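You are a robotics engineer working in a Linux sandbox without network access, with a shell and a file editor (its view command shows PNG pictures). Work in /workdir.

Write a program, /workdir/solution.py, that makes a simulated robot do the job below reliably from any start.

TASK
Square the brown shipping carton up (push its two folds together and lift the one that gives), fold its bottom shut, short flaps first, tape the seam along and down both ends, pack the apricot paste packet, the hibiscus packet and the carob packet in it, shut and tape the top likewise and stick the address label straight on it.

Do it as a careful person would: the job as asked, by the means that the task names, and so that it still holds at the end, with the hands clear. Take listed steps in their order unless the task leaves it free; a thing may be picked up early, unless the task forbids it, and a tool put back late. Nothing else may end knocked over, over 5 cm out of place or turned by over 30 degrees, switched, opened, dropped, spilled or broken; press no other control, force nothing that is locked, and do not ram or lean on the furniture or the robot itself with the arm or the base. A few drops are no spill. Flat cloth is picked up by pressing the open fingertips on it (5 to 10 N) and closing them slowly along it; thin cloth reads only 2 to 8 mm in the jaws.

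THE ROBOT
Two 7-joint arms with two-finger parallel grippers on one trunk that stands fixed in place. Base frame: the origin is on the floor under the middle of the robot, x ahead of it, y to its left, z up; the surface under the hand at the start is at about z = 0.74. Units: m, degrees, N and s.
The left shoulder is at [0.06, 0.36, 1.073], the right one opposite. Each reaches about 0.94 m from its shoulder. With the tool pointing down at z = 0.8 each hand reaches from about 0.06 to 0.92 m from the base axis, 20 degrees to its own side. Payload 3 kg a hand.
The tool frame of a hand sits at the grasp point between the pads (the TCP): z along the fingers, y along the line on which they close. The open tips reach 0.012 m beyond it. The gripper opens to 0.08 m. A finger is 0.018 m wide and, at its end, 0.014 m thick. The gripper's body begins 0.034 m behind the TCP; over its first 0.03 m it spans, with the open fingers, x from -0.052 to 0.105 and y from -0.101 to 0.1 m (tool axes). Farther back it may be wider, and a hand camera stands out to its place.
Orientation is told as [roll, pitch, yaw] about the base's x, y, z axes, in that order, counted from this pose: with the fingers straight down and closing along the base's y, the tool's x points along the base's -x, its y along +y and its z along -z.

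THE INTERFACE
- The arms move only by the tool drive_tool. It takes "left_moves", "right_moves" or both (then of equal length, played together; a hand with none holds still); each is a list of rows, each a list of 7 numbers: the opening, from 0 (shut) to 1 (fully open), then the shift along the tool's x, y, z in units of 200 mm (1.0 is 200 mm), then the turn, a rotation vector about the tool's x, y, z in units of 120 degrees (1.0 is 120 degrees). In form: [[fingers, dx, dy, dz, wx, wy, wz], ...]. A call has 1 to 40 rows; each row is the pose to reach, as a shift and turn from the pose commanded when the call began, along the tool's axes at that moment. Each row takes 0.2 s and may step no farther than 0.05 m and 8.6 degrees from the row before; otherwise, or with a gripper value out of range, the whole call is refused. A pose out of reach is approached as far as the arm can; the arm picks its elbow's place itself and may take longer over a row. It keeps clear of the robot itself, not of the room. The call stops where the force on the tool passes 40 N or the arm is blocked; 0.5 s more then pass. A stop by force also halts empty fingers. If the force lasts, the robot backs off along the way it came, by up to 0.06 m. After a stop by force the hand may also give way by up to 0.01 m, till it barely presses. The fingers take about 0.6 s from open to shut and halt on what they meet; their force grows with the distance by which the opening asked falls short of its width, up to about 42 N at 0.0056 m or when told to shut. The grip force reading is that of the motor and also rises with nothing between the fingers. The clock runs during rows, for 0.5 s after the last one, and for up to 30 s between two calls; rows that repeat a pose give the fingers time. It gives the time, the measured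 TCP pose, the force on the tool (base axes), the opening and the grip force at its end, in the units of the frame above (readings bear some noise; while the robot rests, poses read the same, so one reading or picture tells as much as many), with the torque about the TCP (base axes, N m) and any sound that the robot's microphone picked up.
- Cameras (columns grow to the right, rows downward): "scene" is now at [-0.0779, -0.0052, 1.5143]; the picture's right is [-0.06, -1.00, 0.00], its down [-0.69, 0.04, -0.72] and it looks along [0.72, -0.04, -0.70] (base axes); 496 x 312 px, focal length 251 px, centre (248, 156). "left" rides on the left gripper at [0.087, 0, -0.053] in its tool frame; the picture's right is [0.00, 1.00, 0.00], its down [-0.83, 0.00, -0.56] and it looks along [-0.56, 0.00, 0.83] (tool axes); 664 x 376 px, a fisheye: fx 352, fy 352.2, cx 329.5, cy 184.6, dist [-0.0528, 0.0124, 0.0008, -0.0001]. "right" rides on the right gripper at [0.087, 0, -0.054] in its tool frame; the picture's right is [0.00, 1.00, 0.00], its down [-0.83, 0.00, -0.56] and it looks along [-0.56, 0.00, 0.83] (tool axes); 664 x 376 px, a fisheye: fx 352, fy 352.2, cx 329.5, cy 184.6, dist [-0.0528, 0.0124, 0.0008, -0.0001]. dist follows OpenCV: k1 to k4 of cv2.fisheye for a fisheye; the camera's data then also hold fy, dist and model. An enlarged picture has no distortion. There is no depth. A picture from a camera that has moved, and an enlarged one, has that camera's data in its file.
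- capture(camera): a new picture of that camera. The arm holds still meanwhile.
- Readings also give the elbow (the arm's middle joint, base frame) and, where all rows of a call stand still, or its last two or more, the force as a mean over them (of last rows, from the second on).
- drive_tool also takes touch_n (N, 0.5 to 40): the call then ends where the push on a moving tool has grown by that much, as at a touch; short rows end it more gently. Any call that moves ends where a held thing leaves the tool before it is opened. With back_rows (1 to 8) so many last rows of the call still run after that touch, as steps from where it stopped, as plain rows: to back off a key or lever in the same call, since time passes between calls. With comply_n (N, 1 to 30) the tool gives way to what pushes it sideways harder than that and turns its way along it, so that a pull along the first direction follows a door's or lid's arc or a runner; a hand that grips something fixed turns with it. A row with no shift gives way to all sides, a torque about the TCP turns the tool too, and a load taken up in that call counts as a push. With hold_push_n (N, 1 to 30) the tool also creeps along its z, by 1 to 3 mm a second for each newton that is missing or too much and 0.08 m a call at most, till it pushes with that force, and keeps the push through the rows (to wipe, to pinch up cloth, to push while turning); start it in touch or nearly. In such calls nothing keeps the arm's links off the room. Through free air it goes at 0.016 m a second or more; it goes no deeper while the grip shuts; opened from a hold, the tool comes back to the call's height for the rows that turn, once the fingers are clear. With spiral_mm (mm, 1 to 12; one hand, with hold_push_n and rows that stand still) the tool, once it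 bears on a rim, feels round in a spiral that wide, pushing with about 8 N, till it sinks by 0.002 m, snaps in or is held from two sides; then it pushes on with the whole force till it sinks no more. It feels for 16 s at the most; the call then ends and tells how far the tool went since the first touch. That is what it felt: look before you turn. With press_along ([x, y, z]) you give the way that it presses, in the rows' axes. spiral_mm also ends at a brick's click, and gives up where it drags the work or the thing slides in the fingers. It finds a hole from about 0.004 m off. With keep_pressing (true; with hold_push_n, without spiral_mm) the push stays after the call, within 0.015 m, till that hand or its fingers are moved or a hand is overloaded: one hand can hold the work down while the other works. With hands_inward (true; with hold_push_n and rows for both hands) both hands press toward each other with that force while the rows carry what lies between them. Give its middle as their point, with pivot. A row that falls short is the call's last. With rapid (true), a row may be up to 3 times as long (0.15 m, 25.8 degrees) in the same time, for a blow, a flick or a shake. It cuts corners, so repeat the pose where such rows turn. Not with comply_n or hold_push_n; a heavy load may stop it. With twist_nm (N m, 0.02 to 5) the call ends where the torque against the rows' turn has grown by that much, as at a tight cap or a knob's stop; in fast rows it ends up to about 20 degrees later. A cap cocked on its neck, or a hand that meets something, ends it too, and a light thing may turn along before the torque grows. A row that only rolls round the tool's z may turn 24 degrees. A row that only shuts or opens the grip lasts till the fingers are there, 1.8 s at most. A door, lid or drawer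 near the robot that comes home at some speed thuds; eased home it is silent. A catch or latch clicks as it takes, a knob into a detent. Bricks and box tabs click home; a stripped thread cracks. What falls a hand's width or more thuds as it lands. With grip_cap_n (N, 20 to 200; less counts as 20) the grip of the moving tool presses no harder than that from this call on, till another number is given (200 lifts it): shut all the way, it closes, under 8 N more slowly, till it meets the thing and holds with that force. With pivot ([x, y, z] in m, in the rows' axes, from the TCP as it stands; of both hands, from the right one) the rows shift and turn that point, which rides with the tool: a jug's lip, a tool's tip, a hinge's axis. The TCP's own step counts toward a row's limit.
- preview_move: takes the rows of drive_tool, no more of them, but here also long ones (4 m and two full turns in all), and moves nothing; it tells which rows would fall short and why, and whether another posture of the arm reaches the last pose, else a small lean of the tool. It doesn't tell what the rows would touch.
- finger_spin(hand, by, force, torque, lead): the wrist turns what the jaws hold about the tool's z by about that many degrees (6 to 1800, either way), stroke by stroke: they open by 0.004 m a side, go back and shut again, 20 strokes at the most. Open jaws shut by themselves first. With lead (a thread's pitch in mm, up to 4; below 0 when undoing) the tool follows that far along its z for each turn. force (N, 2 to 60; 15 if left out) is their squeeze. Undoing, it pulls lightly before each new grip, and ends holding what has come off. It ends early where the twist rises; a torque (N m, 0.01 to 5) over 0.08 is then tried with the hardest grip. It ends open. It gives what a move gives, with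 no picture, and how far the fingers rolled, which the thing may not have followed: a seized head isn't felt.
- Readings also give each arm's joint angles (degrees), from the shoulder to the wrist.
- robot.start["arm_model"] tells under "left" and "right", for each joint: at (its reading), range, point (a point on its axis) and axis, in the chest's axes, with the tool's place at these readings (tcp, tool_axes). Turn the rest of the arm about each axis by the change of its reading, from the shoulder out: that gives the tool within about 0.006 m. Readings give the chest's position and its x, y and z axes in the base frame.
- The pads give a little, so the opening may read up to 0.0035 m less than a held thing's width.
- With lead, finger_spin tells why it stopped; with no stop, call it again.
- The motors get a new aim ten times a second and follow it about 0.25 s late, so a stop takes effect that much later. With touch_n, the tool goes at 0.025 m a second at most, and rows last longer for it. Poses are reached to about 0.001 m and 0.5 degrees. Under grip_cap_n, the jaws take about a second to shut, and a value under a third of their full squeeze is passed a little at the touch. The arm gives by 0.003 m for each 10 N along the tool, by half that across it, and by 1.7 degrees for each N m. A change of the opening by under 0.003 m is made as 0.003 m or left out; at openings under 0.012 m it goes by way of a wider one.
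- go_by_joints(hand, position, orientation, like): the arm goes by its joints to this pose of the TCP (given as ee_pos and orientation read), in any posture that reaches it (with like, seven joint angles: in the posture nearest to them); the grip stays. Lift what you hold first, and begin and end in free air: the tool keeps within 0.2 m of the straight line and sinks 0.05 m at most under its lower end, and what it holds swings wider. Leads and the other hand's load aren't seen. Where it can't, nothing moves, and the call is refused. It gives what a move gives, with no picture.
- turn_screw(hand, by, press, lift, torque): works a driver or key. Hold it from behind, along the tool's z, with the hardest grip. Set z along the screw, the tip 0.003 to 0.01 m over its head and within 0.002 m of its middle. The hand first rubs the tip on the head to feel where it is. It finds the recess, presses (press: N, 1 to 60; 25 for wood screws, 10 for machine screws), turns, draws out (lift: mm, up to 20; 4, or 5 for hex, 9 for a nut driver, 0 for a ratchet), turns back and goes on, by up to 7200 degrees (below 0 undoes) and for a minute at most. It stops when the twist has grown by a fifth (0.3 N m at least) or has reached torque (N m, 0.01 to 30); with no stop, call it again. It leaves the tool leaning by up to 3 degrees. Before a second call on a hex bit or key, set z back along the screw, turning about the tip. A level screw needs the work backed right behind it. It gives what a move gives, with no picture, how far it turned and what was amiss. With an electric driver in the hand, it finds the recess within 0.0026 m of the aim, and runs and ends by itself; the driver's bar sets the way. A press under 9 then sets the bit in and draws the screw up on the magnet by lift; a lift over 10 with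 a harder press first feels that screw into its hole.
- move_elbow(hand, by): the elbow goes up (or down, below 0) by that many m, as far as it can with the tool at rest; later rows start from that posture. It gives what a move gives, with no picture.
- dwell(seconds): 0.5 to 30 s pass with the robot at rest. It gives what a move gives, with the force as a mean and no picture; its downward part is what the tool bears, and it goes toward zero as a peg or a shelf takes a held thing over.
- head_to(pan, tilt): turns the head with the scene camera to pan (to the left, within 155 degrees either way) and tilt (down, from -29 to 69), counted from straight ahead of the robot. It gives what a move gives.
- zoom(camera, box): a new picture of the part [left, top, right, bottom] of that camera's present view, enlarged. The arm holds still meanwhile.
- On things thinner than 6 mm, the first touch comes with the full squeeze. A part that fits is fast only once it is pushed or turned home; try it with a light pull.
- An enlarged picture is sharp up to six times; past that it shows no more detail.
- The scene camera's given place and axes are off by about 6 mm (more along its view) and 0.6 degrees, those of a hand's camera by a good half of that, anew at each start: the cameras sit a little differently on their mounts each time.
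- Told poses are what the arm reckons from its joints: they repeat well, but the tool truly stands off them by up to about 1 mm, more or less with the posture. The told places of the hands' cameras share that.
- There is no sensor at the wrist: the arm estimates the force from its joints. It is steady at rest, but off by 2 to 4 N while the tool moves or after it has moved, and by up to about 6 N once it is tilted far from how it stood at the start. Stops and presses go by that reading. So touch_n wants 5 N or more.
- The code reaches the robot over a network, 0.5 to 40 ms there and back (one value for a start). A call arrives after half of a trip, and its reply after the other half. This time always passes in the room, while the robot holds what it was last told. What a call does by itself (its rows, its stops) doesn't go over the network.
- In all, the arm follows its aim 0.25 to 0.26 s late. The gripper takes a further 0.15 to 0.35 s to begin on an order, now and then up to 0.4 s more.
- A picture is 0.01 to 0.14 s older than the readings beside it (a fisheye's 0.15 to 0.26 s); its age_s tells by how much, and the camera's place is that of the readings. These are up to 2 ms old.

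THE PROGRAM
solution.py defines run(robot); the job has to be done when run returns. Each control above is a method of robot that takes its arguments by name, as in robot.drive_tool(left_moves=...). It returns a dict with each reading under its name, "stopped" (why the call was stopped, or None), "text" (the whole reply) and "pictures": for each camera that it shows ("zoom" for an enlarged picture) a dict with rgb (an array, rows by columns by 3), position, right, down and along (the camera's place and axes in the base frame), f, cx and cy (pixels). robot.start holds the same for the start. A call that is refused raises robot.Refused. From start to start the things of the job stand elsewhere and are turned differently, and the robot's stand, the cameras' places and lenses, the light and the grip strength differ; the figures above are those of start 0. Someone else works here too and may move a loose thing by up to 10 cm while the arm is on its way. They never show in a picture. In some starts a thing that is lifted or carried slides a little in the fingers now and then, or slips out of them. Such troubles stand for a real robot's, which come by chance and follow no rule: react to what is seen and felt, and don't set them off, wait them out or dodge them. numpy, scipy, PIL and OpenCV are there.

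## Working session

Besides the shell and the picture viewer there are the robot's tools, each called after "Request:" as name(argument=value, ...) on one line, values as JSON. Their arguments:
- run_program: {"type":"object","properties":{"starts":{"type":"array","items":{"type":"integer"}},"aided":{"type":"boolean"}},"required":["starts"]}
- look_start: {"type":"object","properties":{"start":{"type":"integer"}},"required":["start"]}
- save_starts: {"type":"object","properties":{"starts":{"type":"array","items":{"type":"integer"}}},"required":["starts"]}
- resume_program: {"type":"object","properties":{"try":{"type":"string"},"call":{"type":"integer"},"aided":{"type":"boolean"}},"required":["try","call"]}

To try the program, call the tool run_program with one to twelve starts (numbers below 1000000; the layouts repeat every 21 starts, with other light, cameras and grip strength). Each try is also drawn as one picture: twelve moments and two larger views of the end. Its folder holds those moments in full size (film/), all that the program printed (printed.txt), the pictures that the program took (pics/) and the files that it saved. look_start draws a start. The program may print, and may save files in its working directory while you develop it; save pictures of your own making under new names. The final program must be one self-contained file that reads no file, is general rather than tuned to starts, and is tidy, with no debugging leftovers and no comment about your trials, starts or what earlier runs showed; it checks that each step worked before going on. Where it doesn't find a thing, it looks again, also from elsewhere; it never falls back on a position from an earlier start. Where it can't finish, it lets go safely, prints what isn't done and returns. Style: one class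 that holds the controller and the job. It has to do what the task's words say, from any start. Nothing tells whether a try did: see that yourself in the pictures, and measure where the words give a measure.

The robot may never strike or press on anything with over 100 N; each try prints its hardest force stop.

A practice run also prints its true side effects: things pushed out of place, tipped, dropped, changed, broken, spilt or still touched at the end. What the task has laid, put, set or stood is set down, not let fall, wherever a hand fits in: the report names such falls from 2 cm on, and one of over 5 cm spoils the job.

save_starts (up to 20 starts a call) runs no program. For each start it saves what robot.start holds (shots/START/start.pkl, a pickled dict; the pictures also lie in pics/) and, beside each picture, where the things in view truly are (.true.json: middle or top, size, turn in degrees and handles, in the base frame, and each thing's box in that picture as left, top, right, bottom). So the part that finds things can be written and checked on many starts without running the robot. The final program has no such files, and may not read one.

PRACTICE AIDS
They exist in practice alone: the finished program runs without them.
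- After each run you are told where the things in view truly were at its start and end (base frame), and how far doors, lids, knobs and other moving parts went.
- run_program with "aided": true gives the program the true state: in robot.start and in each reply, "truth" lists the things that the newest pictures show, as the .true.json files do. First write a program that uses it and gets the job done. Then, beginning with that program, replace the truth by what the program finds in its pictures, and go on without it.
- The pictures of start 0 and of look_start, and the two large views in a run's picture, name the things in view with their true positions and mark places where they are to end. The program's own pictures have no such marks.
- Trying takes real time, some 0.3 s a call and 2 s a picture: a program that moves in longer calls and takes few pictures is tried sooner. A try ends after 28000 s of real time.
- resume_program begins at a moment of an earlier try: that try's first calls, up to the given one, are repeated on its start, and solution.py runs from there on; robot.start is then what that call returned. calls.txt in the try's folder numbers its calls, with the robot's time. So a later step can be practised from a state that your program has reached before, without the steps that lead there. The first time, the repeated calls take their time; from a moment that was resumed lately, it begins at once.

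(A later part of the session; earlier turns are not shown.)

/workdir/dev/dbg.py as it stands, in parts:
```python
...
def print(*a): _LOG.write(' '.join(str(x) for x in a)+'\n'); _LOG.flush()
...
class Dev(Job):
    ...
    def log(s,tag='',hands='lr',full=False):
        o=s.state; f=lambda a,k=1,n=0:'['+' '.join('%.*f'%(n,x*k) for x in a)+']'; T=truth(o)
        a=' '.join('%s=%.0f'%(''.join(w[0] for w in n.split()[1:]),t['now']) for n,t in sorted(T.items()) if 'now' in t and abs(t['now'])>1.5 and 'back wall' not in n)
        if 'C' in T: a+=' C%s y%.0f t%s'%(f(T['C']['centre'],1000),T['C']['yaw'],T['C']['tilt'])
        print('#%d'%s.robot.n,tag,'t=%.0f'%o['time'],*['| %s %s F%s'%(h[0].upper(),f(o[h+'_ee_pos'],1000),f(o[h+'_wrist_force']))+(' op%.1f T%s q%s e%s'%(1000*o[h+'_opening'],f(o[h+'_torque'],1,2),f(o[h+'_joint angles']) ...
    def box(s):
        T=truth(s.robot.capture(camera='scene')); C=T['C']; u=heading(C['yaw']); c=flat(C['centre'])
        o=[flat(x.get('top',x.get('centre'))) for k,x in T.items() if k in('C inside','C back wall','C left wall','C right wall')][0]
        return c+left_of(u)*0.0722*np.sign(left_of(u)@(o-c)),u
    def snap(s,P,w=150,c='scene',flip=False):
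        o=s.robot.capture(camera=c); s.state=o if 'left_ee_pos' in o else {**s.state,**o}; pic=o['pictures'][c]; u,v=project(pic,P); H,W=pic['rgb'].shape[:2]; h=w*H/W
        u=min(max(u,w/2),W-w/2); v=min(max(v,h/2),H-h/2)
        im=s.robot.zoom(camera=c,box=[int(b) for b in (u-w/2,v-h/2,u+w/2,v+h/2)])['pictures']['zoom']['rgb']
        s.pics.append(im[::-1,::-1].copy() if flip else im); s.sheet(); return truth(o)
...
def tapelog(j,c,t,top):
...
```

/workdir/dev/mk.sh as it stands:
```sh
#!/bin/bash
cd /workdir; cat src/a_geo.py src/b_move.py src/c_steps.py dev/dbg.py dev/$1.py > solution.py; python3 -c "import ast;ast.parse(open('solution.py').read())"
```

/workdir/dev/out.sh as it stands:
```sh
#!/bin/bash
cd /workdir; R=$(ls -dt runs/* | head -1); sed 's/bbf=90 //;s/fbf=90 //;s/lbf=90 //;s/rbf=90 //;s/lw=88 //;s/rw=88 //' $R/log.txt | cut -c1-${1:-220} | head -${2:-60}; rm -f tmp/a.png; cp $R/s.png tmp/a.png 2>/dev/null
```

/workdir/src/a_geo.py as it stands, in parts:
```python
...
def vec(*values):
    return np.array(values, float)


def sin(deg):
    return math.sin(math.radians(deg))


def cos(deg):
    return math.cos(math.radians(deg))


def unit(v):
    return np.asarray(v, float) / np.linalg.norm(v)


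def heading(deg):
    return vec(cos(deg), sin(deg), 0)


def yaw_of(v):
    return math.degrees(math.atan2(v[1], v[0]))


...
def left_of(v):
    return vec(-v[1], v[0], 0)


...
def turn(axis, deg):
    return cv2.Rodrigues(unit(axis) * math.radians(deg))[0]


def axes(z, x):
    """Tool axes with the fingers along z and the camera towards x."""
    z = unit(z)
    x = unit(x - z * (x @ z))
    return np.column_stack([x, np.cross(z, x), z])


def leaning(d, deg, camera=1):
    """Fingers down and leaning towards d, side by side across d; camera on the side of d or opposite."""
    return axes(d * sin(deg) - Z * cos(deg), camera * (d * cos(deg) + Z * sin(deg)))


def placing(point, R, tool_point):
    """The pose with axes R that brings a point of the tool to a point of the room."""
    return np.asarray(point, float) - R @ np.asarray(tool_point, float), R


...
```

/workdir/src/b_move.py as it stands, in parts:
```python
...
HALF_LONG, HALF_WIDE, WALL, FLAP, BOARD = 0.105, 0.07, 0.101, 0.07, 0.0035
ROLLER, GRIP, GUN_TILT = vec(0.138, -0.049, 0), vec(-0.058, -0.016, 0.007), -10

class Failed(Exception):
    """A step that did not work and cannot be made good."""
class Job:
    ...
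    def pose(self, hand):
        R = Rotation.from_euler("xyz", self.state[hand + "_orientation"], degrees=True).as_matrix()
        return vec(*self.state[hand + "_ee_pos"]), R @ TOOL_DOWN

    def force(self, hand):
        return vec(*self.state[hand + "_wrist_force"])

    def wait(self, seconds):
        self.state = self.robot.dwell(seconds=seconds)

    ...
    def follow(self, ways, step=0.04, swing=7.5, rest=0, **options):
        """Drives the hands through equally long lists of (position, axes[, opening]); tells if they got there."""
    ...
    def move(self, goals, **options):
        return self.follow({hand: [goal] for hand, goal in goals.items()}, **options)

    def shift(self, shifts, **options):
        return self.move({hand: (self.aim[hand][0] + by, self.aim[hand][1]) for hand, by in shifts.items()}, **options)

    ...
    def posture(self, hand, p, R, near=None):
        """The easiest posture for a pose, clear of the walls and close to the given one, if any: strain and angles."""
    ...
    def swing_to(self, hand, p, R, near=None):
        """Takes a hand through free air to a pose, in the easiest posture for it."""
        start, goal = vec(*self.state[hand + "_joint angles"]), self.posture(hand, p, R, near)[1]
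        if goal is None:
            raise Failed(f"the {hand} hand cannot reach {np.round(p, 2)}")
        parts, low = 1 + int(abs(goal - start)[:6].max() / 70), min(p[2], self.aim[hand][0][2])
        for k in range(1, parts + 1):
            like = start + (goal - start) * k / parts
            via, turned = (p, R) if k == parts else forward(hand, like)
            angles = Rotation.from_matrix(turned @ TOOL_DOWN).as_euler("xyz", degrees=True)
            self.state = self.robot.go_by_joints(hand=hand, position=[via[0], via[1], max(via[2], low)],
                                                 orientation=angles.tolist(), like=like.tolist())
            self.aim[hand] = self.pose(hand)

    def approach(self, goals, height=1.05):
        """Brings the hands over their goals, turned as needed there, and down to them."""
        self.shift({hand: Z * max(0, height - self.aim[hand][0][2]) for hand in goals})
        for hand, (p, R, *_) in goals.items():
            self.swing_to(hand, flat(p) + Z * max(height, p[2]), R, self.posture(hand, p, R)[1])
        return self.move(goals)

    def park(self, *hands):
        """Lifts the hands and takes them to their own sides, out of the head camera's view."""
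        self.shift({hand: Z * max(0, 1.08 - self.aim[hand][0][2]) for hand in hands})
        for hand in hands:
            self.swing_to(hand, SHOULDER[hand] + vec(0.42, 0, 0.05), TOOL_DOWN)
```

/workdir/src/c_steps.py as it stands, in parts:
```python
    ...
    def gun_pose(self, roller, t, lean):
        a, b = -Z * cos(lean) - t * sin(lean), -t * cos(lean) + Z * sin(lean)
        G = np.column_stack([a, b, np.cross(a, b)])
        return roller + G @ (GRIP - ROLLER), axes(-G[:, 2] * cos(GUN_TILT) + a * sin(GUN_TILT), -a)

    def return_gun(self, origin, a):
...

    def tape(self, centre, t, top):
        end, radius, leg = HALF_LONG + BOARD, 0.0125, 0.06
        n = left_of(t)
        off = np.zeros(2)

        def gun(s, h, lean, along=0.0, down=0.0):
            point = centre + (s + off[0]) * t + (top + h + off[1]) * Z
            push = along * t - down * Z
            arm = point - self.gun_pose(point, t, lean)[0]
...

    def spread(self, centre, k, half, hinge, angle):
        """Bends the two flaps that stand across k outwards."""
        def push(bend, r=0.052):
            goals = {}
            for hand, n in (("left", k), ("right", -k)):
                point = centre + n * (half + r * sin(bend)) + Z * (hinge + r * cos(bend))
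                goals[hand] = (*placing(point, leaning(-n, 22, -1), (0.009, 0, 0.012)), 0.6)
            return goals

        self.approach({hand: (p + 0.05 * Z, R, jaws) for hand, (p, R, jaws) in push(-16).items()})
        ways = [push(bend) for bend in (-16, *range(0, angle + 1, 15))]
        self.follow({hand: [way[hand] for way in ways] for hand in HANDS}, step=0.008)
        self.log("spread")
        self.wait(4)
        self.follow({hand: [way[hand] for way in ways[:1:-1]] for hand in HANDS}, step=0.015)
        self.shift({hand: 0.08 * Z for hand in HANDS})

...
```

View /workdir/tmp/a.png

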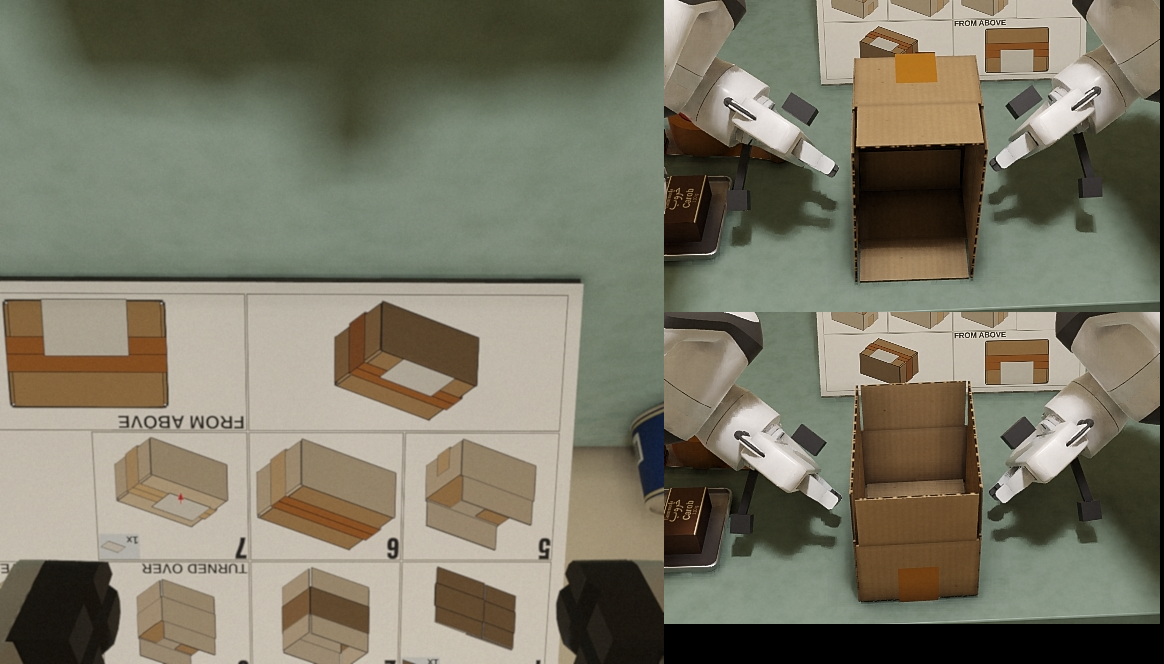

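```bash
cd /workdir; python3 - <<'E'
s=open('src/c_steps.py').read()
i=s.index('    def tape('); k=s.index('    def spread(')
s=s[:i]+'''    def tape(self, centre, t, top, leg):
        end, radius, n = HALF_LONG + BOARD, 0.0125, left_of(t)
        off = np.zeros(3)

        def gun(s, h, lean, push=0 * Z):
            point = centre + s * t + (top + h) * Z + off
            arm = point - self.gun_pose(point, t, lean)[0]
            return self.gun_pose(point + 0.035 * np.cross(np.cross(arm, push), arm) + 0.0003 * push, t, lean)

        def roller():
            p, R = self.pose("left")
            p0, R0 = self.gun_pose(np.zeros(3), t, 0)
            return p - R @ R0.T @ p0 - centre - top * Z

        def bear(s, h, lean, push):
            """Presses the roller on and shifts the path to where the carton is felt."""
            way = unit(push)
            off[:] -= 0.002 * way
            for _ in range(6):
                self.move({"left": gun(s, h, lean, push)}, step=0.002)
                error = (roller() - s * t - h * Z - off) @ way
                off[:] += error * way
                lg("bear %.1f" % (1000 * error))
                if abs(error) < 0.001:
                    return
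            raise Failed("the roller did not find the carton")

        def hold(s, R, tip):
            self.approach({"right": (*placing(centre + s * t - 0.1 * n + (top + 0.08) * Z, R, tip), 1)}, top + 0.12)
            self.move({"right": placing(centre + s * t + (top + 0.06) * Z, R, tip)})
            free = self.force("right")[2]
            for depth in (0.004, 0.007, 0.01, 0.013):
                self.move({"right": placing(centre + s * t + (top - depth) * Z, R, tip)}, step=0.006)
                lg("hold")
                if self.force("right")[2] - free > 13:
                    break

        lg = tapelog(self, centre, t, top)
        self.move({"left": (vec(0.68, 0.25, 1.2), self.aim["left"][1])})
        self.swing_to("left", *gun(-0.16, 0.08, -10), self.posture("left", *gun(0, 0, 20))[1])
        self.follow({"left": [gun(-0.15, 0, -25), gun(-0.14, -leg, -25)]}, step=0.02)
        hold(0.052, leaning(turn(Z, 55) @ t, 45), (-0.009, 0, 0.012))
        bear(-end - radius, -leg, -25, 5.3 * t)
        self.follow({"left": [gun(-end - radius, -0.003, -25, 5 * t), gun(-end - 0.011, 0.008, -25), gun(-end - 0.004, radius + 0.003, -25),
                              gun(-0.101, radius + 0.003, -25)]}, step=0.003)
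        lg("corner")
        bear(-0.101, radius, -25, -6 * Z)
        self.move({"left": gun(-0.075, radius, -25, -6 * Z)}, step=0.003)
        lg("top")
        self.shift({"right": 0.03 * Z}, step=0.01)
        self.shift({"right": 0.05 * Z - 0.15 * n})
        lg("free")
        self.follow({"left": [gun(s, radius, min(50, -25 + (s + 0.075) * 500), -7 * Z) for s in np.linspace(-0.065, 0.095, 9)]}, step=0.004)
        lg("rolled")
        hold(-0.055, leaning(t, 0, -1), (0, 0, 0.012))
        self.follow({"left": [gun(end + radius * sin(a), radius * cos(a), 50, -4 * (t * sin(a) + Z * cos(a))) for a in (0, 30, 60, 90)]}, step=0.003)
        bear(end + radius, -0.008, 50, -5 * t)
        self.move({"left": gun(end + radius, -leg, 50, -5 * t)}, step=0.003)
        lg("down")
        self.move({"left": gun(end + radius, -leg, 36, -3 * t)}, swing=2)
        lg("cut")
        self.move({"left": gun(end + radius + 0.03, -leg, 36)}, step=0.004)
        self.move({"left": gun(end + radius + 0.03, 0.05, 36)}, step=0.01)
        self.shift({"right": 0.05 * Z})
        self.shift({"right": 0.05 * Z - 0.2 * n})

'''+s[k:]
open('src/c_steps.py','w').write(s)
s=open('src/b_move.py').read().replace('vec(0.138, -0.049, 0)','vec(0.141, -0.05, 0)').replace('abs(goal - start)[:6].max() / 70','abs(goal - start)[:6].max() / 50')
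open('src/b_move.py','w').write(s)
E
cat > dev/f9.py <<'E'
def run(robot):
    j=Dev(robot); j.robot.n=342; j.jaws={'left':0,'right':0.7}; j.walls=[(vec(0,0.535,0),-Y),(vec(0,-0.71,0),Y)]; top=0.845
    c,u=j.box(); t=u*np.sign(u[0]); print(c,yaw_of(t))
    j.tape(c,t,top,0.038); j.snap(c+top*Z,110)
    j.shift({'left':0.1*Z}); j.park('right')
    j.return_gun(vec(0.897,0.298,0.769),heading(-91)); j.park('left'); T=j.snap(c+top*Z,110); print(T.get('address label')); print(T.get('red tape gun'))
    j.snap(vec(0.637,-0.451,0.815),85)
E
dev/mk.sh f9; sed -n 339,344p runs/034_start0/calls.txt
```

```text
339 609.1 s drive_tool
340 610.9 s drive_tool
341 613.7 s drive_tool
342 613.8 s capture
343 615.3 s drive_tool
344 618.1 s go_by_joints
```

Request:
resume_program(try="034_start0", call=342, aided=true)

```text
start 0: the program ran to its end; ended at 728 s after 60 calls; force stops 1, the hardest at 41 N; side effects: none; picture: runs/038_start0/film.png
truly, at the start (base frame, m): brown shipping carton middle [0.688, 0.038, 0.742], turned -85.0 degrees; apricot paste packet middle [0.73, 0.441, 0.759], turned -1.0 degrees; brown shipping carton inside top [0.643, 0.034, 0.813], turned -85.0 degrees; hibiscus packet middle [0.729, 0.356, 0.764], turned -1.0 degrees; carob packet middle [0.727, 0.271, 0.762], turned -1.0 degrees; address label middle [0.637, -0.451, 0.815], turned -73.0 degrees; brown shipping carton back wall middle [0.7, -0.102, 0.751], turned to 178.0 degrees (shut 90.0, open 0.0); brown shipping carton back bottom flap middle [0.614, -0.109, 0.751], turned to 0.0 degrees (shut 90.0, open 0.0); brown shipping carton back top flap middle [0.786, -0.094, 0.751], turned to 0.0 degrees (shut 90.0, open 0.0); packet tray middle [0.729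, 0.356, 0.746], turned -91.0 degrees; brown shipping carton front bottom flap middle [0.602, 0.03, 0.742], turned to 0.0 degrees (shut 90.0, open 0.0); brown shipping carton left wall middle [0.685, 0.073, 0.748], turned to 2.0 degrees (shut 90.0, open 0.0); brown shipping carton front top flap middle [0.774, 0.045, 0.742], turned to 0.0 degrees (shut 90.0, open 0.0); brown shipping carton left bottom flap middle [0.603, 0.066, 0.748], turned to 0.0 degrees (shut 90.0, open 0.0); label feeder middle [0.662, -0.443, 0.777], turned -73.0 degrees; brown shipping carton left top flap middle [0.767, 0.08, 0.748], turned to 0.0 degrees (shut 90.0, open 0.0)
truly, at the end (base frame, m): brown shipping carton middle [0.705, -0.095, 0.792], turned -155.0 degrees; address label middle [0.637, -0.451, 0.815], turned -73.0 degrees; label feeder middle [0.662, -0.443, 0.777], turned -73.0 degrees; brown shipping carton right top flap middle [0.609, -0.059, 0.839], turned to 90.0 degrees (shut 90.0, open 0.0); brown shipping carton right wall middle [0.577, -0.075, 0.792], turned to 89.2 degrees (shut 90.0, open 0.0)
truly, parts that move: brown shipping carton back wall turns from 90 (shut) to 0 (open) degrees: 178 at the start, 90.8 to 178 on the way, 90.8 at the end; brown shipping carton back bottom flap turns from 90 (shut) to 0 (open) degrees: 0 at the start, 0 to 90 on the way, 90 at the end; brown shipping carton back top flap turns from 90 (shut) to 0 (open) degrees: 0 at the start, 0 to 90.3 on the way, 90.3 at the end; brown shipping carton front bottom flap turns from 90 (shut) to 0 (open) degrees: 0 at the start, 0 to 0 on the way, 0 at the end; brown shipping carton left wall turns from 90 (shut) to 0 (open) degrees: 2 at the start, 2 to 89.2 on the way, 89.2 at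 the end; brown shipping carton front top flap turns from 90 (shut) to 0 (open) degrees: 0 at the start, 0 to 90.3 on the way, 90.3 at the end; brown shipping carton left bottom flap turns from 90 (shut) to 0 (open) degrees: 0 at the start, 0 to 0 on the way, 0 at the end; brown shipping carton left top flap turns from 90 (shut) to 0 (open) degrees: 0 at the start, 0 to 90 on the way, 90 at the end
```

```bash
cd /workdir; dev/out.sh 170
```

```text
[ 0.6783496  -0.02610707  0.        ] 25.999999999999993
355 hold s=-143.3(-140.0) n=-1.2 h=-38.3(-38.0) F t3.2 z-6.8 T0.25 op21.9 R t-0.3 z10.7 gun [-59.  17.  -5.] box 1
356 hold s=-143.3(-140.0) n=-1.2 h=-38.3(-38.0) F t3.3 z-6.8 T0.26 op21.9 R t-0.2 z11.8 gun [-59.  17.  -5.] box 1
357 bear 1.7 s=-121.3(-116.3) n=-1.2 h=-36.2(-34.5) F t1.1 z-6.4 T0.41 op21.9 R t0.3 z11.5 gun [-59.  17.  -4.] box 1
358 bear 0.2 s=-121.0(-114.6) n=-0.5 h=-36.6(-34.5) F t-0.4 z-6.3 T0.74 op21.9 R t0.2 z11.5 gun [-59.  17.  -5.] box 1
359 corner s=-103.6(-101.0) n=-0.6 h=14.9(15.5) F t3.2 z-6.3 T0.13 op21.9 R t-0.1 z11.6 gun [-59.  17.  -5.] box 1
   NOTE 360 drive_tool ['heard: rip']
360 bear 1.9 s=-106.0(-105.0) n=-0.8 h=12.6(9.9) F t3.8 z-0.8 T-0.21 op21.9 R t0.4 z11.4 gun [-60.  17.  -4.] box 1
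361 bear -0.0 s=-105.5(-105.0) n=-1.6 h=12.6(8.0) F t1.8 z3.6 T-0.26 op21.9 R t0.8 z11.1 gun [-59.  17.  -4.] box 1
   NOTE 362 drive_tool ['heard: rip']
362 top s=-77.3(-79.0) n=-1.9 h=12.5(8.0) F t2.0 z1.1 T-0.67 op21.9 R t0.2 z11.6 gun [-60.  16.  -5.] box 1
364 free s=-76.5(-79.0) n=-1.7 h=12.6(8.0) F t2.0 z2.0 T-0.77 op21.9 R t-1.8 z-1.2 gun [-59.  17.  -5.] box 1
   NOTE 365 drive_tool ['heard: rip, rip, rip']
   NOTE 366 drive_tool ['heard: rip, rip, rip']
   NOTE 367 drive_tool ['heard: rip, rip, rip, rip']
367 rolled s=93.7(99.9) n=-0.5 h=10.1(6.3) F t1.3 z2.7 T1.14 op21.9 R t-0.8 z-1.2 gun [-58.  18.  -5.] box 1
373 hold s=94.3(99.9) n=-0.4 h=10.0(6.3) F t3.2 z3.4 T1.08 op21.9 R t-2.9 z7.7 gun [-58.  18.  -5.] box 1
374 hold s=94.2(99.9) n=-0.6 h=10.1(6.3) F t3.3 z3.5 T1.08 op21.9 R t-5.8 z13.6 gun [-58.  18.  -5.] box 1
376 bear 6.1 s=116.8(117.3) n=0.1 h=3.0(-4.4) F t13.0 z10.9 T0.67 op21.9 R t-5.9 z13.7 gun [-58.  18.  -5.] box 1
377 bear 0.1 s=116.8(111.2) n=-0.3 h=3.2(-4.4) F t18.5 z12.6 T-0.02 op21.9 R t-5.9 z13.6 gun [-59.  18.  -5.] box 1
   NOTE 378 drive_tool ['heard: rip', 'stopped in row 7 (left hand): the force on the tool passed its limit at 41 N (the readings are from after the stop); the commanded'
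378 down s=120.4(120.4) n=-1.4 h=-4.2(-4.2) F t3.6 z-6.0 T-0.20 op21.9 R t-1.3 z2.0 gun [-58.  18.  -5.] box -0
   NOTE 379 drive_tool ['heard: rip, snap']
379 cut s=114.9(112.4) n=-0.7 h=-28.6(-36.2) F t9.8 z-1.3 T-0.49 op22.0 R t-2.5 z2.9 gun [-59.  17.  -4.] box -6
#393 gun down t=719 | L [880 352 778] F[1 2 -4] op21.9 T[0.14 0.06 -0.17] q[1 72 2 48 -16 51 -80] e[39 35 109] | btf=90 lw=89 rtf=90 rw=89 C[705 -95 792] y-155 t90
{'name': 'address label', 'centre': [0.637, -0.451, 0.815], 'size': [0.076, 0.114, 0.0], 'yaw': -73.0, 'tilt': 0, 'foot_top_z': [0.814, 0.816]}
None
```

View /workdir/tmp/a.png

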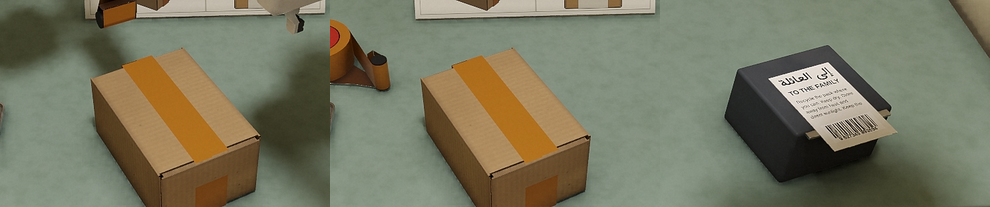

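```bash
cd /workdir; python3 - <<'E'
s=open('src/c_steps.py').read()
i=s.index('    def tape('); k=s.index('    def spread(')
s=s[:i]+'''    def tape(self, centre, t, top, leg):
        radius, n = 0.0125, left_of(t)
        end = HALF_LONG + BOARD + radius
        off = np.zeros(3)

        def gun(s, h, lean):
            return self.gun_pose(centre + s * t + (top + h) * Z + off, t, lean)

        def roll(*points):
            self.follow({"left": [gun(*point) for point in points]}, step=0.003)

        def felt(s, h, lean):
            """Shifts the path to where the roller really stands."""
            (p, R), (p0, R0) = self.pose("left"), self.gun_pose(np.zeros(3), t, 0)
            return p - R @ R0.T @ p0 - (centre + s * t + (top + h) * Z)

        def press_wall(point, way):
            roll(point)
            free = self.torque("left") @ n
            for _ in range(12):
                missing = 5.5 - (self.torque("left") @ n - free) * (way @ t) / 0.16
                lg("wall %.1f" % missing)
                if missing < 0.4:
                    return
                off[:] += way * min(0.003, 0.001 * missing)
                roll(point)
            raise Failed("the roller did not find the carton's end")

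        def press_top(point, free):
            for _ in range(8):
                roll(point)
                missing = 7.5 - (self.force("left")[2] - free)
                lg("top %.1f" % missing)
                off[2] -= 0.0004 * missing * (abs(missing) > 2)
                if missing < 2:
                    return
            raise Failed("the roller did not find the carton's top")

        def hold(s, R, tip):
            self.approach({"right": (*placing(centre + s * t - 0.1 * n + (top + 0.08) * Z, R, tip), 1)}, top + 0.12)
            self.move({"right": placing(centre + s * t + (top + 0.06) * Z, R, tip)})
            free = self.force("right")[2]
            for depth in (0.004, 0.007, 0.01, 0.013):
                self.move({"right": placing(centre + s * t + (top - depth) * Z, R, tip)}, step=0.006)
                lg("hold")
                if self.force("right")[2] - free > 14:
                    break

        lg = tapelog(self, centre, t, top)
        self.move({"left": (vec(0.68, 0.25, 1.2), self.aim["left"][1])})
        self.swing_to("left", *gun(-0.16, 0.08, -10), self.posture("left", *gun(0, 0, 20))[1])
        self.follow({"left": [gun(-0.15, 0, -25), gun(-0.14, -leg, -25)]}, step=0.02)
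        hold(0.052, leaning(turn(Z, 55) @ t, 45), (-0.009, 0, 0.012))
        off[:] = -0.005 * t
        press_wall((-end, -leg, -25), t)
        roll((-end, -0.004, -25))
        lg("up")
        off[:] = t * (felt(-end, 0, -25) @ t)
        roll((-end - 0.001, 0.004, -25), (-end + 0.005, radius + 0.003, -25), (-0.1, radius + 0.004, -25))
        lg("corner")
        free = self.force("left")[2]
        press_top((-0.1, radius, -25), free)
        roll((-0.075, radius, -25))
        self.shift({"right": 0.03 * Z}, step=0.01)
        self.shift({"right": 0.05 * Z - 0.15 * n})
        for s, lean in ((-0.045, -10), (-0.015, 5), (0.015, 20), (0.045, 35), (0.075, 50), (0.098, 50)):
            press_top((s, radius, lean), free)
        hold(-0.055, leaning(t, 0, -1), (0, 0, 0.012))
        off[2] = felt(0, radius, 50)[2]
        roll((0.104, radius, 50), (end - 0.005, radius + 0.002, 50), (end + 0.006, 0.004, 50), (end + 0.006, -0.012, 50))
        off[:] += 0.006 * t
        press_wall((end, -0.012, 50), -t)
        roll((end, -leg - 0.006, 50))
        lg("down")
        off[:] += 0.002 * t
        self.move({"left": gun(end, -leg - 0.006, 36)}, swing=2)
        lg("cut")
        self.move({"left": gun(end + 0.035, -leg, 36)}, step=0.004)
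        self.move({"left": gun(end + 0.035, 0.05, 36)}, step=0.01)
        self.shift({"right": 0.05 * Z})
        self.shift({"right": 0.05 * Z - 0.2 * n})

'''+s[k:]
open('src/c_steps.py','w').write(s)
s=open('src/b_move.py').read().replace('''    def wait(''','''    def torque(self, hand):
        return vec(*self.state[hand + "_torque"])

    def wait(''')
open('src/b_move.py','w').write(s)
E
sed -i 's/j.snap(vec(0.637,-0.451,0.815),85)/j.approach({"right":(c+0.2*t-0.08*left_of(t)+0.93*Z,leaning(-t,0,-1),1)},1.0); j.snap(c+0.11*t+0.8*Z,250,"right"); j.park("right")/' dev/f9.py; dev/mk.sh f9
```

```text
(no output)
```

Request:
resume_program(try="034_start0", call=342, aided=true)

```text
start 0: the program crashed; ended at 753 s after 77 calls; force stops 0; side effects: none; picture: runs/039_start0/film.png
truly, at the start (base frame, m): brown shipping carton middle [0.688, 0.038, 0.742], turned -85.0 degrees; apricot paste packet middle [0.73, 0.441, 0.759], turned -1.0 degrees; brown shipping carton inside top [0.643, 0.034, 0.813], turned -85.0 degrees; hibiscus packet middle [0.729, 0.356, 0.764], turned -1.0 degrees; carob packet middle [0.727, 0.271, 0.762], turned -1.0 degrees; address label middle [0.637, -0.451, 0.815], turned -73.0 degrees; brown shipping carton back wall middle [0.7, -0.102, 0.751], turned to 178.0 degrees (shut 90.0, open 0.0); brown shipping carton back bottom flap middle [0.614, -0.109, 0.751], turned to 0.0 degrees (shut 90.0, open 0.0); brown shipping carton back top flap middle [0.786, -0.094, 0.751], turned to 0.0 degrees (shut 90.0, open 0.0); packet tray middle [0.729, 0.356, 0.746], turned -91.0 degrees; brown shipping carton front bottom flap middle [0.602, 0.03, 0.742], turned to 0.0 degrees (shut 90.0, open 0.0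); brown shipping carton left wall middle [0.685, 0.073, 0.748], turned to 2.0 degrees (shut 90.0, open 0.0); brown shipping carton front top flap middle [0.774, 0.045, 0.742], turned to 0.0 degrees (shut 90.0, open 0.0); brown shipping carton left bottom flap middle [0.603, 0.066, 0.748], turned to 0.0 degrees (shut 90.0, open 0.0); label feeder middle [0.662, -0.443, 0.777], turned -73.0 degrees; brown shipping carton left top flap middle [0.767, 0.08, 0.748], turned to 0.0 degrees (shut 90.0, open 0.0)
truly, at the end (base frame, m): brown shipping carton middle [0.711, -0.091, 0.792], turned -154.0 degrees; address label middle [0.637, -0.451, 0.815], turned -73.0 degrees; label feeder middle [0.662, -0.443, 0.777], turned -73.0 degrees; brown shipping carton right top flap middle [0.615, -0.058, 0.839], turned to 90.0 degrees (shut 90.0, open 0.0); brown shipping carton right wall middle [0.583, -0.074, 0.792], turned to 89.2 degrees (shut 90.0, open 0.0)
truly, parts that move: brown shipping carton back wall turns from 90 (shut) to 0 (open) degrees: 178 at the start, 90.8 to 178 on the way, 90.8 at the end; brown shipping carton back bottom flap turns from 90 (shut) to 0 (open) degrees: 0 at the start, 0 to 0 on the way, 0 at the end; brown shipping carton back top flap turns from 90 (shut) to 0 (open) degrees: 0 at the start, 0 to 90.4 on the way, 90.3 at the end; brown shipping carton front bottom flap turns from 90 (shut) to 0 (open) degrees: 0 at the start, 0 to 0 on the way, 0 at the end; brown shipping carton left wall turns from 90 (shut) to 0 (open) degrees: 2 at the start, 2 to 89.2 on the way, 89.2 at the end; brown shipping carton front top flap turns from 90 (shut) to 0 (open) degrees: 0 at the start, 0 to 90.3 on the way, 90.1 at the end; brown shipping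 carton left bottom flap turns from 90 (shut) to 0 (open) degrees: 0 at the start, 0 to 0 on the way, 0 at the end; brown shipping carton left top flap turns from 90 (shut) to 0 (open) degrees: 0 at the start, 0 to 90.1 on the way, 90 at the end
Traceback (most recent call last):
  File "solution.py", line 596, in run
    j.approach({"right":(c+0.2*t-0.08*left_of(t)+0.93*Z,leaning(-t,0,-1),1)},1.0); j.snap(c+0.11*t+0.8*Z,250,"right"); j.park("right")
    ~~~~~~~~~~^^^^^^^^^^^^^^^^^^^^^^^^^^^^^^^^^^^^^^^^^^^^^^^^^^^^^^^^^^^^^^^^^^^
  File "solution.py", line 265, in approach
    self.swing_to(hand, flat(p) + Z * max(height, p[2]), R, self.posture(hand, p, R)[1])
    ~~~~~~~~~~~~~^^^^^^^^^^^^^^^^^^^^^^^^^^^^^^^^^^^^^^^^^^^^^^^^^^^^^^^^^^^^^^^^^^^^^^^
  File "solution.py", line 251, in swing_to
    raise Failed(f"the {hand} hand cannot reach {np.round(p, 2)}")
<run_path>.Failed: the right hand cannot reach [ 0.89 -0.01  1.  ]
```

```bash
cd /workdir; dev/out.sh 110 | sed 's/op21.9//; s/gun .*//;s/drive_tool//'
```

```text
[ 0.6783496  -0.02610707  0.        ] 25.999999999999993
355 hold s=-142.9(-140.0) n=0.5 h=-38.4(-38.0) F t3.5 z-6.5 T0.32  R t-0.4 z9.8 
356 hold s=-142.9(-140.0) n=0.5 h=-38.5(-38.0) F t3.3 z-6.8 T0.31  R t-0.2 z11.6 
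357 hold s=-143.1(-140.0) n=0.6 h=-38.4(-38.0) F t3.5 z-6.4 T0.31  R t-1.6 z16.1 
358 wall 5.5 s=-128.4(-126.0) n=0.5 h=-38.7(-38.0) F t2.7 z-7.1 T0.20  R t-1.9 z16.3 
359 wall 5.6 s=-125.7(-123.0) n=0.1 h=-38.5(-38.0) F t2.6 z-7.1 T0.18  R t-1.9 z16.3 
360 wall 4.8 s=-122.6(-120.0) n=-0.3 h=-38.1(-38.0) F t2.6 z-7.5 T0.31  R t-1.6 z15.8 
361 wall 3.9 s=-120.9(-117.0) n=-0.4 h=-38.7(-38.0) F t1.5 z-7.1 T0.45  R t-1.5 z16.1 
362 wall 1.9 s=-120.7(-114.0) n=-0.1 h=-40.7(-38.0) F t-1.0 z-6.5 T0.78  R t-1.6 z16.2 
   NOTE 363  ['heard: rip']
363 wall 0.8 s=-120.6(-112.1) n=-0.5 h=-41.0(-38.0) F t-1.4 z-6.5 T0.96  R t-1.1 z15.9 
364 wall 0.4 s=-120.1(-111.4) n=-0.8 h=-41.1(-38.0) F t-2.0 z-6.3 T1.02  R t-1.9 z16.6 
   NOTE 365  ['heard: rip, rip']
365 up s=-120.4(-111.4) n=-0.6 h=-8.0(-4.0) F t0.3 z-6.9 T1.07  R t-0.8 z15.8 
366 corner s=-101.3(-99.4) n=0.2 h=15.9(16.5) F t2.7 z-6.6 T0.15  R t-1.0 z15.8 
367 top 5.4 s=-101.3(-99.4) n=-0.6 h=13.1(12.5) F t4.2 z-4.5 T0.11  R t-1.1 z16.1 
   NOTE 368  ['heard: rip']
368 top 2.3 s=-100.3(-99.4) n=-0.6 h=12.6(10.3) F t3.4 z-1.4 T-0.29  R t-0.9 z15.7 
369 top 1.7 s=-99.3(-99.4) n=-0.8 h=12.6(9.4) F t3.4 z-0.8 T-0.40  R t-1.1 z15.8 
   NOTE 370  ['heard: rip']
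   NOTE 373  ['heard: rip, rip']
373 top 2.4 s=-43.6(-44.4) n=0.1 h=11.7(9.4) F t2.2 z-1.5 T-0.28  R t-0.7 z-0.9 
374 top 0.0 s=-43.1(-44.4) n=-0.2 h=11.8(8.5) F t2.0 z0.9 T-0.42  R t-0.7 z-0.9 
   NOTE 375  ['heard: rip, rip']
375 top -5.1 s=-16.3(-14.4) n=-1.7 h=11.9(8.5) F t1.4 z6.0 T0.22  R t-0.8 z-1.4 
   NOTE 376  ['heard: rip']
376 top -2.3 s=11.9(15.6) n=-1.0 h=11.5(10.5) F t1.7 z3.2 T0.43  R t-0.6 z-1.0 
   NOTE 377  ['heard: rip, rip']
377 top -0.1 s=42.0(45.6) n=-0.7 h=11.0(11.4) F t4.2 z1.0 T0.52  R t-0.5 z-1.0 
   NOTE 378  ['heard: rip, rip']
378 top 2.0 s=72.4(75.6) n=-0.6 h=10.5(11.4) F t3.1 z-1.1 T0.58  R t-0.8 z-1.5 
379 top 2.0 s=72.4(75.6) n=-0.7 h=10.5(11.4) F t3.3 z-1.1 T0.57  R t-0.8 z-1.6 
380 top 1.9 s=72.4(75.6) n=-0.7 h=10.5(11.4) F t3.3 z-1.0 T0.57  R t-0.8 z-1.6 
   NOTE 381  ['heard: rip']
381 top 1.8 s=96.3(98.6) n=-0.3 h=10.4(11.4) F t1.6 z-0.9 T0.49  R t-0.4 z-1.4 
387 hold s=96.1(98.6) n=-0.2 h=10.3(11.4) F t2.8 z-0.9 T0.45  R t-3.7 z6.3 
388 hold s=95.9(98.6) n=-0.1 h=10.4(11.4) F t3.0 z-1.2 T0.44  R t-6.4 z11.9 
389 hold s=96.1(98.6) n=-0.3 h=10.3(11.4) F t3.1 z-1.3 T0.43  R t-9.1 z17.7 
391 wall 5.5 s=124.5(127.6) n=0.3 h=-15.5(-14.2) F t4.1 z-3.9 T-0.15  R t-9.0 z17.9 
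392 wall 4.5 s=121.6(124.6) n=0.5 h=-15.9(-14.2) F t4.8 z-4.9 T-0.30  R t-8.4 z17.3 
393 wall 2.4 s=121.4(121.6) n=0.3 h=-17.2(-14.2) F t7.5 z-5.7 T-0.64  R t-8.8 z17.8 
   NOTE 394  ['heard: rip']
394 wall 1.4 s=120.9(119.2) n=1.0 h=-18.7(-14.2) F t9.5 z-5.4 T-0.81  R t-9.1 z17.8 
395 wall -0.5 s=120.2(117.8) n=1.0 h=-19.3(-14.2) F t9.8 z-6.0 T-1.11 op22.0 R t-8.9 z17.9 
   NOTE 396  ['heard: rip, rip']
396 down s=120.1(117.8) n=1.3 h=-51.0(-46.2) F t8.6 z-5.5 T-1.00 op22.0 R t-9.1 z18.0 
   NOTE 397  ['heard: snap, rip, snap']
397 cut s=122.2(119.8) n=1.2 h=-49.9(-46.2) F t9.6 z-6.6 T-0.94 op22.1 R t-8.7 z17.6 
#411 
{'name': 'address label', 'centre': [0.637, -0.451, 0.815], 'size': [0.076, 0.114, 0.0], 'yaw': -73.0, 'tilt':
None
```

View /workdir/tmp/a.png

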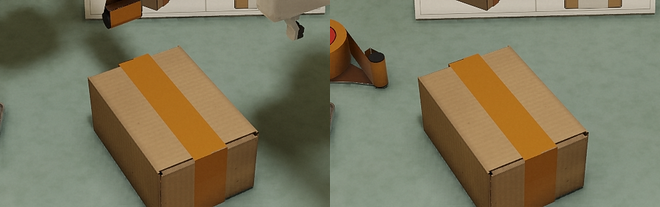

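```bash
cd /workdir; tail -5 runs/039_start0/calls.txt; sed -i 's/        off\[:\] += 0.002 \* t/        off[:] += 0.004 * t\n        roll((end, -leg - 0.006, 50))/' src/c_steps.py
cat > dev/f11.py <<'E'
def run(robot):
    j=Dev(robot); j.robot.n=419; j.jaws={'left':0.7,'right':1}; j.walls=[(vec(0,0.535,0),-Y),(vec(0,-0.71,0),Y)]; top=0.845
    c,u=j.box(); t=u*np.sign(u[0]); print(c,yaw_of(t))
    j.approach({'left':(c+0.14*t+0.9*Z,leaning(t,15,1),1)},1.0); j.snap(c+0.11*t+0.8*Z,200,'left')
    L=vec(0.637,-0.451,0.815); d=heading(17); n=left_of(d)
    j.approach({'left':(vec(0.64,-0.1,0.95),leaning(-Y,25,-1),1)},1.0)
    def pinch(tip,d,lean,cam=1): return placing(tip,axes(d*sin(lean)-Z*cos(lean),cam*left_of(d)),(0,0,0.012))
    tip=L-(0.057-0.017)*d
    cam=min((1,-1),key=lambda k:j.posture('right',*pinch(tip,d,55,k))[0]+j.posture('right',*pinch(c-0.04*t+0.86*Z,t,40,k))[0]); print(cam,[j.posture('right',*pinch(tip,d,55,k)) for k in (1,-1)])
    j.approach({'right':(*pinch(tip-0.04*d,d,55,cam),0.45)},0.98); j.move({'right':pinch(tip,d,55,cam)},step=0.008); j.log('at','r',True)
    see=lambda P:(j.snap(P,130,'left'))
    see(tip+0.02*d); j.move({'right':(*pinch(tip,d,55,cam),0)},rest=5); j.log('shut','r',True); print(see(tip+0.02*d).get('address label'))
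    for f,h in ((0.003,0.02),(0.015,0.05),(0.03,0.085),(0.02,0.13)):
        j.move({'right':pinch(tip+f*d+h*Z,d,55,cam)},step=0.005); j.log('peel','r',True); print(see(tip+0.03*d+h*Z*0.7).get('address label'))
    j.snap(tip+0.05*d+0.1*Z,300,'right')
E
dev/mk.sh f11
```

```text
415 750.1 s go_by_joints
416 752.2 s go_by_joints
417 752.2 s capture
418 752.2 s zoom
419 753.1 s drive_tool
```

Request:
resume_program(try="039_start0", call=419, aided=true)

```text
start 0: the program ran to its end; ended at 784 s after 35 calls; force stops 0; side effects: parcel label is still touched; picture: runs/040_start0/film.png
truly, at the start (base frame, m): brown shipping carton middle [0.688, 0.038, 0.742], turned -85.0 degrees; apricot paste packet middle [0.73, 0.441, 0.759], turned -1.0 degrees; brown shipping carton inside top [0.643, 0.034, 0.813], turned -85.0 degrees; hibiscus packet middle [0.729, 0.356, 0.764], turned -1.0 degrees; carob packet middle [0.727, 0.271, 0.762], turned -1.0 degrees; address label middle [0.637, -0.451, 0.815], turned -73.0 degrees; brown shipping carton back wall middle [0.7, -0.102, 0.751], turned to 178.0 degrees (shut 90.0, open 0.0); brown shipping carton back bottom flap middle [0.614, -0.109, 0.751], turned to 0.0 degrees (shut 90.0, open 0.0); brown shipping carton back top flap middle [0.786, -0.094, 0.751], turned to 0.0 degrees (shut 90.0, open 0.0); packet tray middle [0.729, 0.356, 0.746], turned -91.0 degrees; brown shipping carton front bottom flap middle [0.602, 0.03, 0.742], turned to 0.0 degrees (shut 90.0, open 0.0); brown shipping carton left wall middle [0.685, 0.073, 0.748], turned to 2.0 degrees (shut 90.0, open 0.0); brown shipping carton front top flap middle [0.774, 0.045, 0.742], turned to 0.0 degrees (shut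 90.0, open 0.0); brown shipping carton left bottom flap middle [0.603, 0.066, 0.748], turned to 0.0 degrees (shut 90.0, open 0.0); label feeder middle [0.662, -0.443, 0.777], turned -73.0 degrees; brown shipping carton left top flap middle [0.767, 0.08, 0.748], turned to 0.0 degrees (shut 90.0, open 0.0)
truly, at the end (base frame, m): brown shipping carton middle [0.711, -0.091, 0.792], turned -154.0 degrees; address label middle [0.644, -0.449, 0.915], turned -73.0 degrees; brown shipping carton right top flap middle [0.615, -0.058, 0.839], turned to 90.0 degrees (shut 90.0, open 0.0); brown shipping carton front top flap middle [0.695, -0.059, 0.843], turned to 90.3 degrees (shut 90.0, open 0.0); brown shipping carton back top flap middle [0.662, 0.005, 0.843], turned to 90.3 degrees (shut 90.0, open 0.0); brown shipping carton right wall middle [0.583, -0.074, 0.792], turned to 89.2 degrees (shut 90.0, open 0.0); brown shipping carton left top flap middle [0.743, 0.004, 0.839], turned to 90.0 degrees (shut 90.0, open 0.0); label feeder middle [0.662, -0.443, 0.777], turned -73.0 degrees; brown shipping carton back wall middle [0.647, 0.037, 0.792], turned to 90.8 degrees (shut 90.0, open 0.0); brown shipping carton left wall middle [0.775, 0.02, 0.792], turned to 89.2 degrees (shut 90.0, open 0.0)
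truly, parts that move: brown shipping carton back wall turns from 90 (shut) to 0 (open) degrees: 178 at the start, 90.8 to 178 on the way, 90.8 at the end; brown shipping carton back bottom flap turns from 90 (shut) to 0 (open) degrees: 0 at the start, 0 to 0 on the way, 0 at the end; brown shipping carton back top flap turns from 90 (shut) to 0 (open) degrees: 0 at the start, 0 to 90.3 on the way, 90.3 at the end; brown shipping carton front bottom flap turns from 90 (shut) to 0 (open) degrees: 0 at the start, 0 to 0 on the way, 0 at the end; brown shipping carton left wall turns from 90 (shut) to 0 (open) degrees: 2 at the start, 2 to 89.2 on the way, 89.2 at the end; brown shipping carton front top flap turns from 90 (shut) to 0 (open) degrees: 0 at the start, 0 to 90.3 on the way, 90.3 at the end; brown shipping carton left bottom flap turns from 90 (shut) to 0 (open) degrees: 0 at the start, 0 to 89.7 on the way, 89.7 at the end; brown shipping carton left top flap turns from 90 (shut) to 0 (open) degrees: 0 at the start, 0 to 90 on the way, 90 at the end
```

```bash
cd /workdir; dev/out.sh 170
```

```text
[ 0.6793496  -0.02610707  0.        ] 25.999999999999993
1 [(np.float64(0.00973677666050851), array([-10.64204113,  22.69202945,  -4.86671564, 135.37033564,
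       133.66779239,  38.90020983, -69.        ])), (np.float64(0.3446916239151679), array([-44.91856745,  26.29996981,  28.47169668, 133.09293774,
       134.62928464,  29.40022704,  99.        ]))]
#435 at t=770 | R [589 -465 822] F[-1 -2 -1] op35.7 T[0.64 -0.07 0.06] q[-2 23 -13 136 134 41 -66] e[26 -39 133] | btf=90 ftf=90 ltf=90 lw=89 rtf=90 rw=89 C[711 -91 792] 
#438 shut t=773 | R [592 -465 832] F[-0 -2 20] op0.6 T[0.90 -0.62 0.32] q[-2 22 -13 136 134 42 -67] e[25 -39 134] | btf=90 ftf=90 ltf=90 lw=89 rtf=90 rw=89 C[711 -91 792]
{'name': 'address label', 'centre': [0.639, -0.45, 0.825], 'size': [0.076, 0.114, 0.0], 'yaw': -73.0, 'tilt': 0, 'foot_top_z': [0.815, 0.835]}
#441 peel t=775 | R [592 -464 841] F[1 -1 -3] op0.3 T[0.71 0.05 -0.06] q[-2 20 -13 136 132 39 -64] e[24 -38 134] | btf=90 ftf=90 ltf=90 lw=89 rtf=90 rw=89 C[711 -91 792] 
{'name': 'address label', 'centre': [0.639, -0.449, 0.83], 'size': [0.076, 0.114, 0.0], 'yaw': -73.0, 'tilt': 12, 'foot_top_z': [0.815, 0.845]}
#444 peel t=777 | R [604 -460 872] F[0 -1 -2] op0.3 T[0.80 0.07 -0.07] q[-1 17 -13 136 130 35 -60] e[23 -38 135] | btf=90 ftf=90 ltf=90 lw=89 rtf=90 rw=89 C[711 -91 792] 
{'name': 'address label', 'centre': [0.646, -0.447, 0.845], 'size': [0.076, 0.114, 0.0], 'yaw': -73.0, 'tilt': 33, 'foot_top_z': [0.815, 0.875]}
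#447 peel t=780 | R [619 -456 908] F[-1 -1 -2] op0.3 T[0.78 -0.21 -0.03] q[0 13 -12 134 126 31 -55] e[21 -38 136] | btf=90 ftf=90 ltf=90 lw=89 rtf=90 rw=89 C[711 -91 792]
{'name': 'address label', 'centre': [0.654, -0.445, 0.871], 'size': [0.076, 0.114, 0.0], 'yaw': -73.0, 'tilt': 47, 'foot_top_z': [0.832, 0.911]}
#450 peel t=783 | R [609 -460 952] F[-1 -2 -2] op0.3 T[0.65 -0.14 0.02] q[-0 6 -12 136 119 28 -48] e[17 -38 138] | btf=90 ftf=90 ltf=90 lw=89 rtf=90 rw=89 C[711 -91 792] 
{'name': 'address label', 'centre': [0.644, -0.449, 0.915], 'size': [0.076, 0.114, 0.0], 'yaw': -73.0, 'tilt': 47, 'foot_top_z': [0.876, 0.955]}
```

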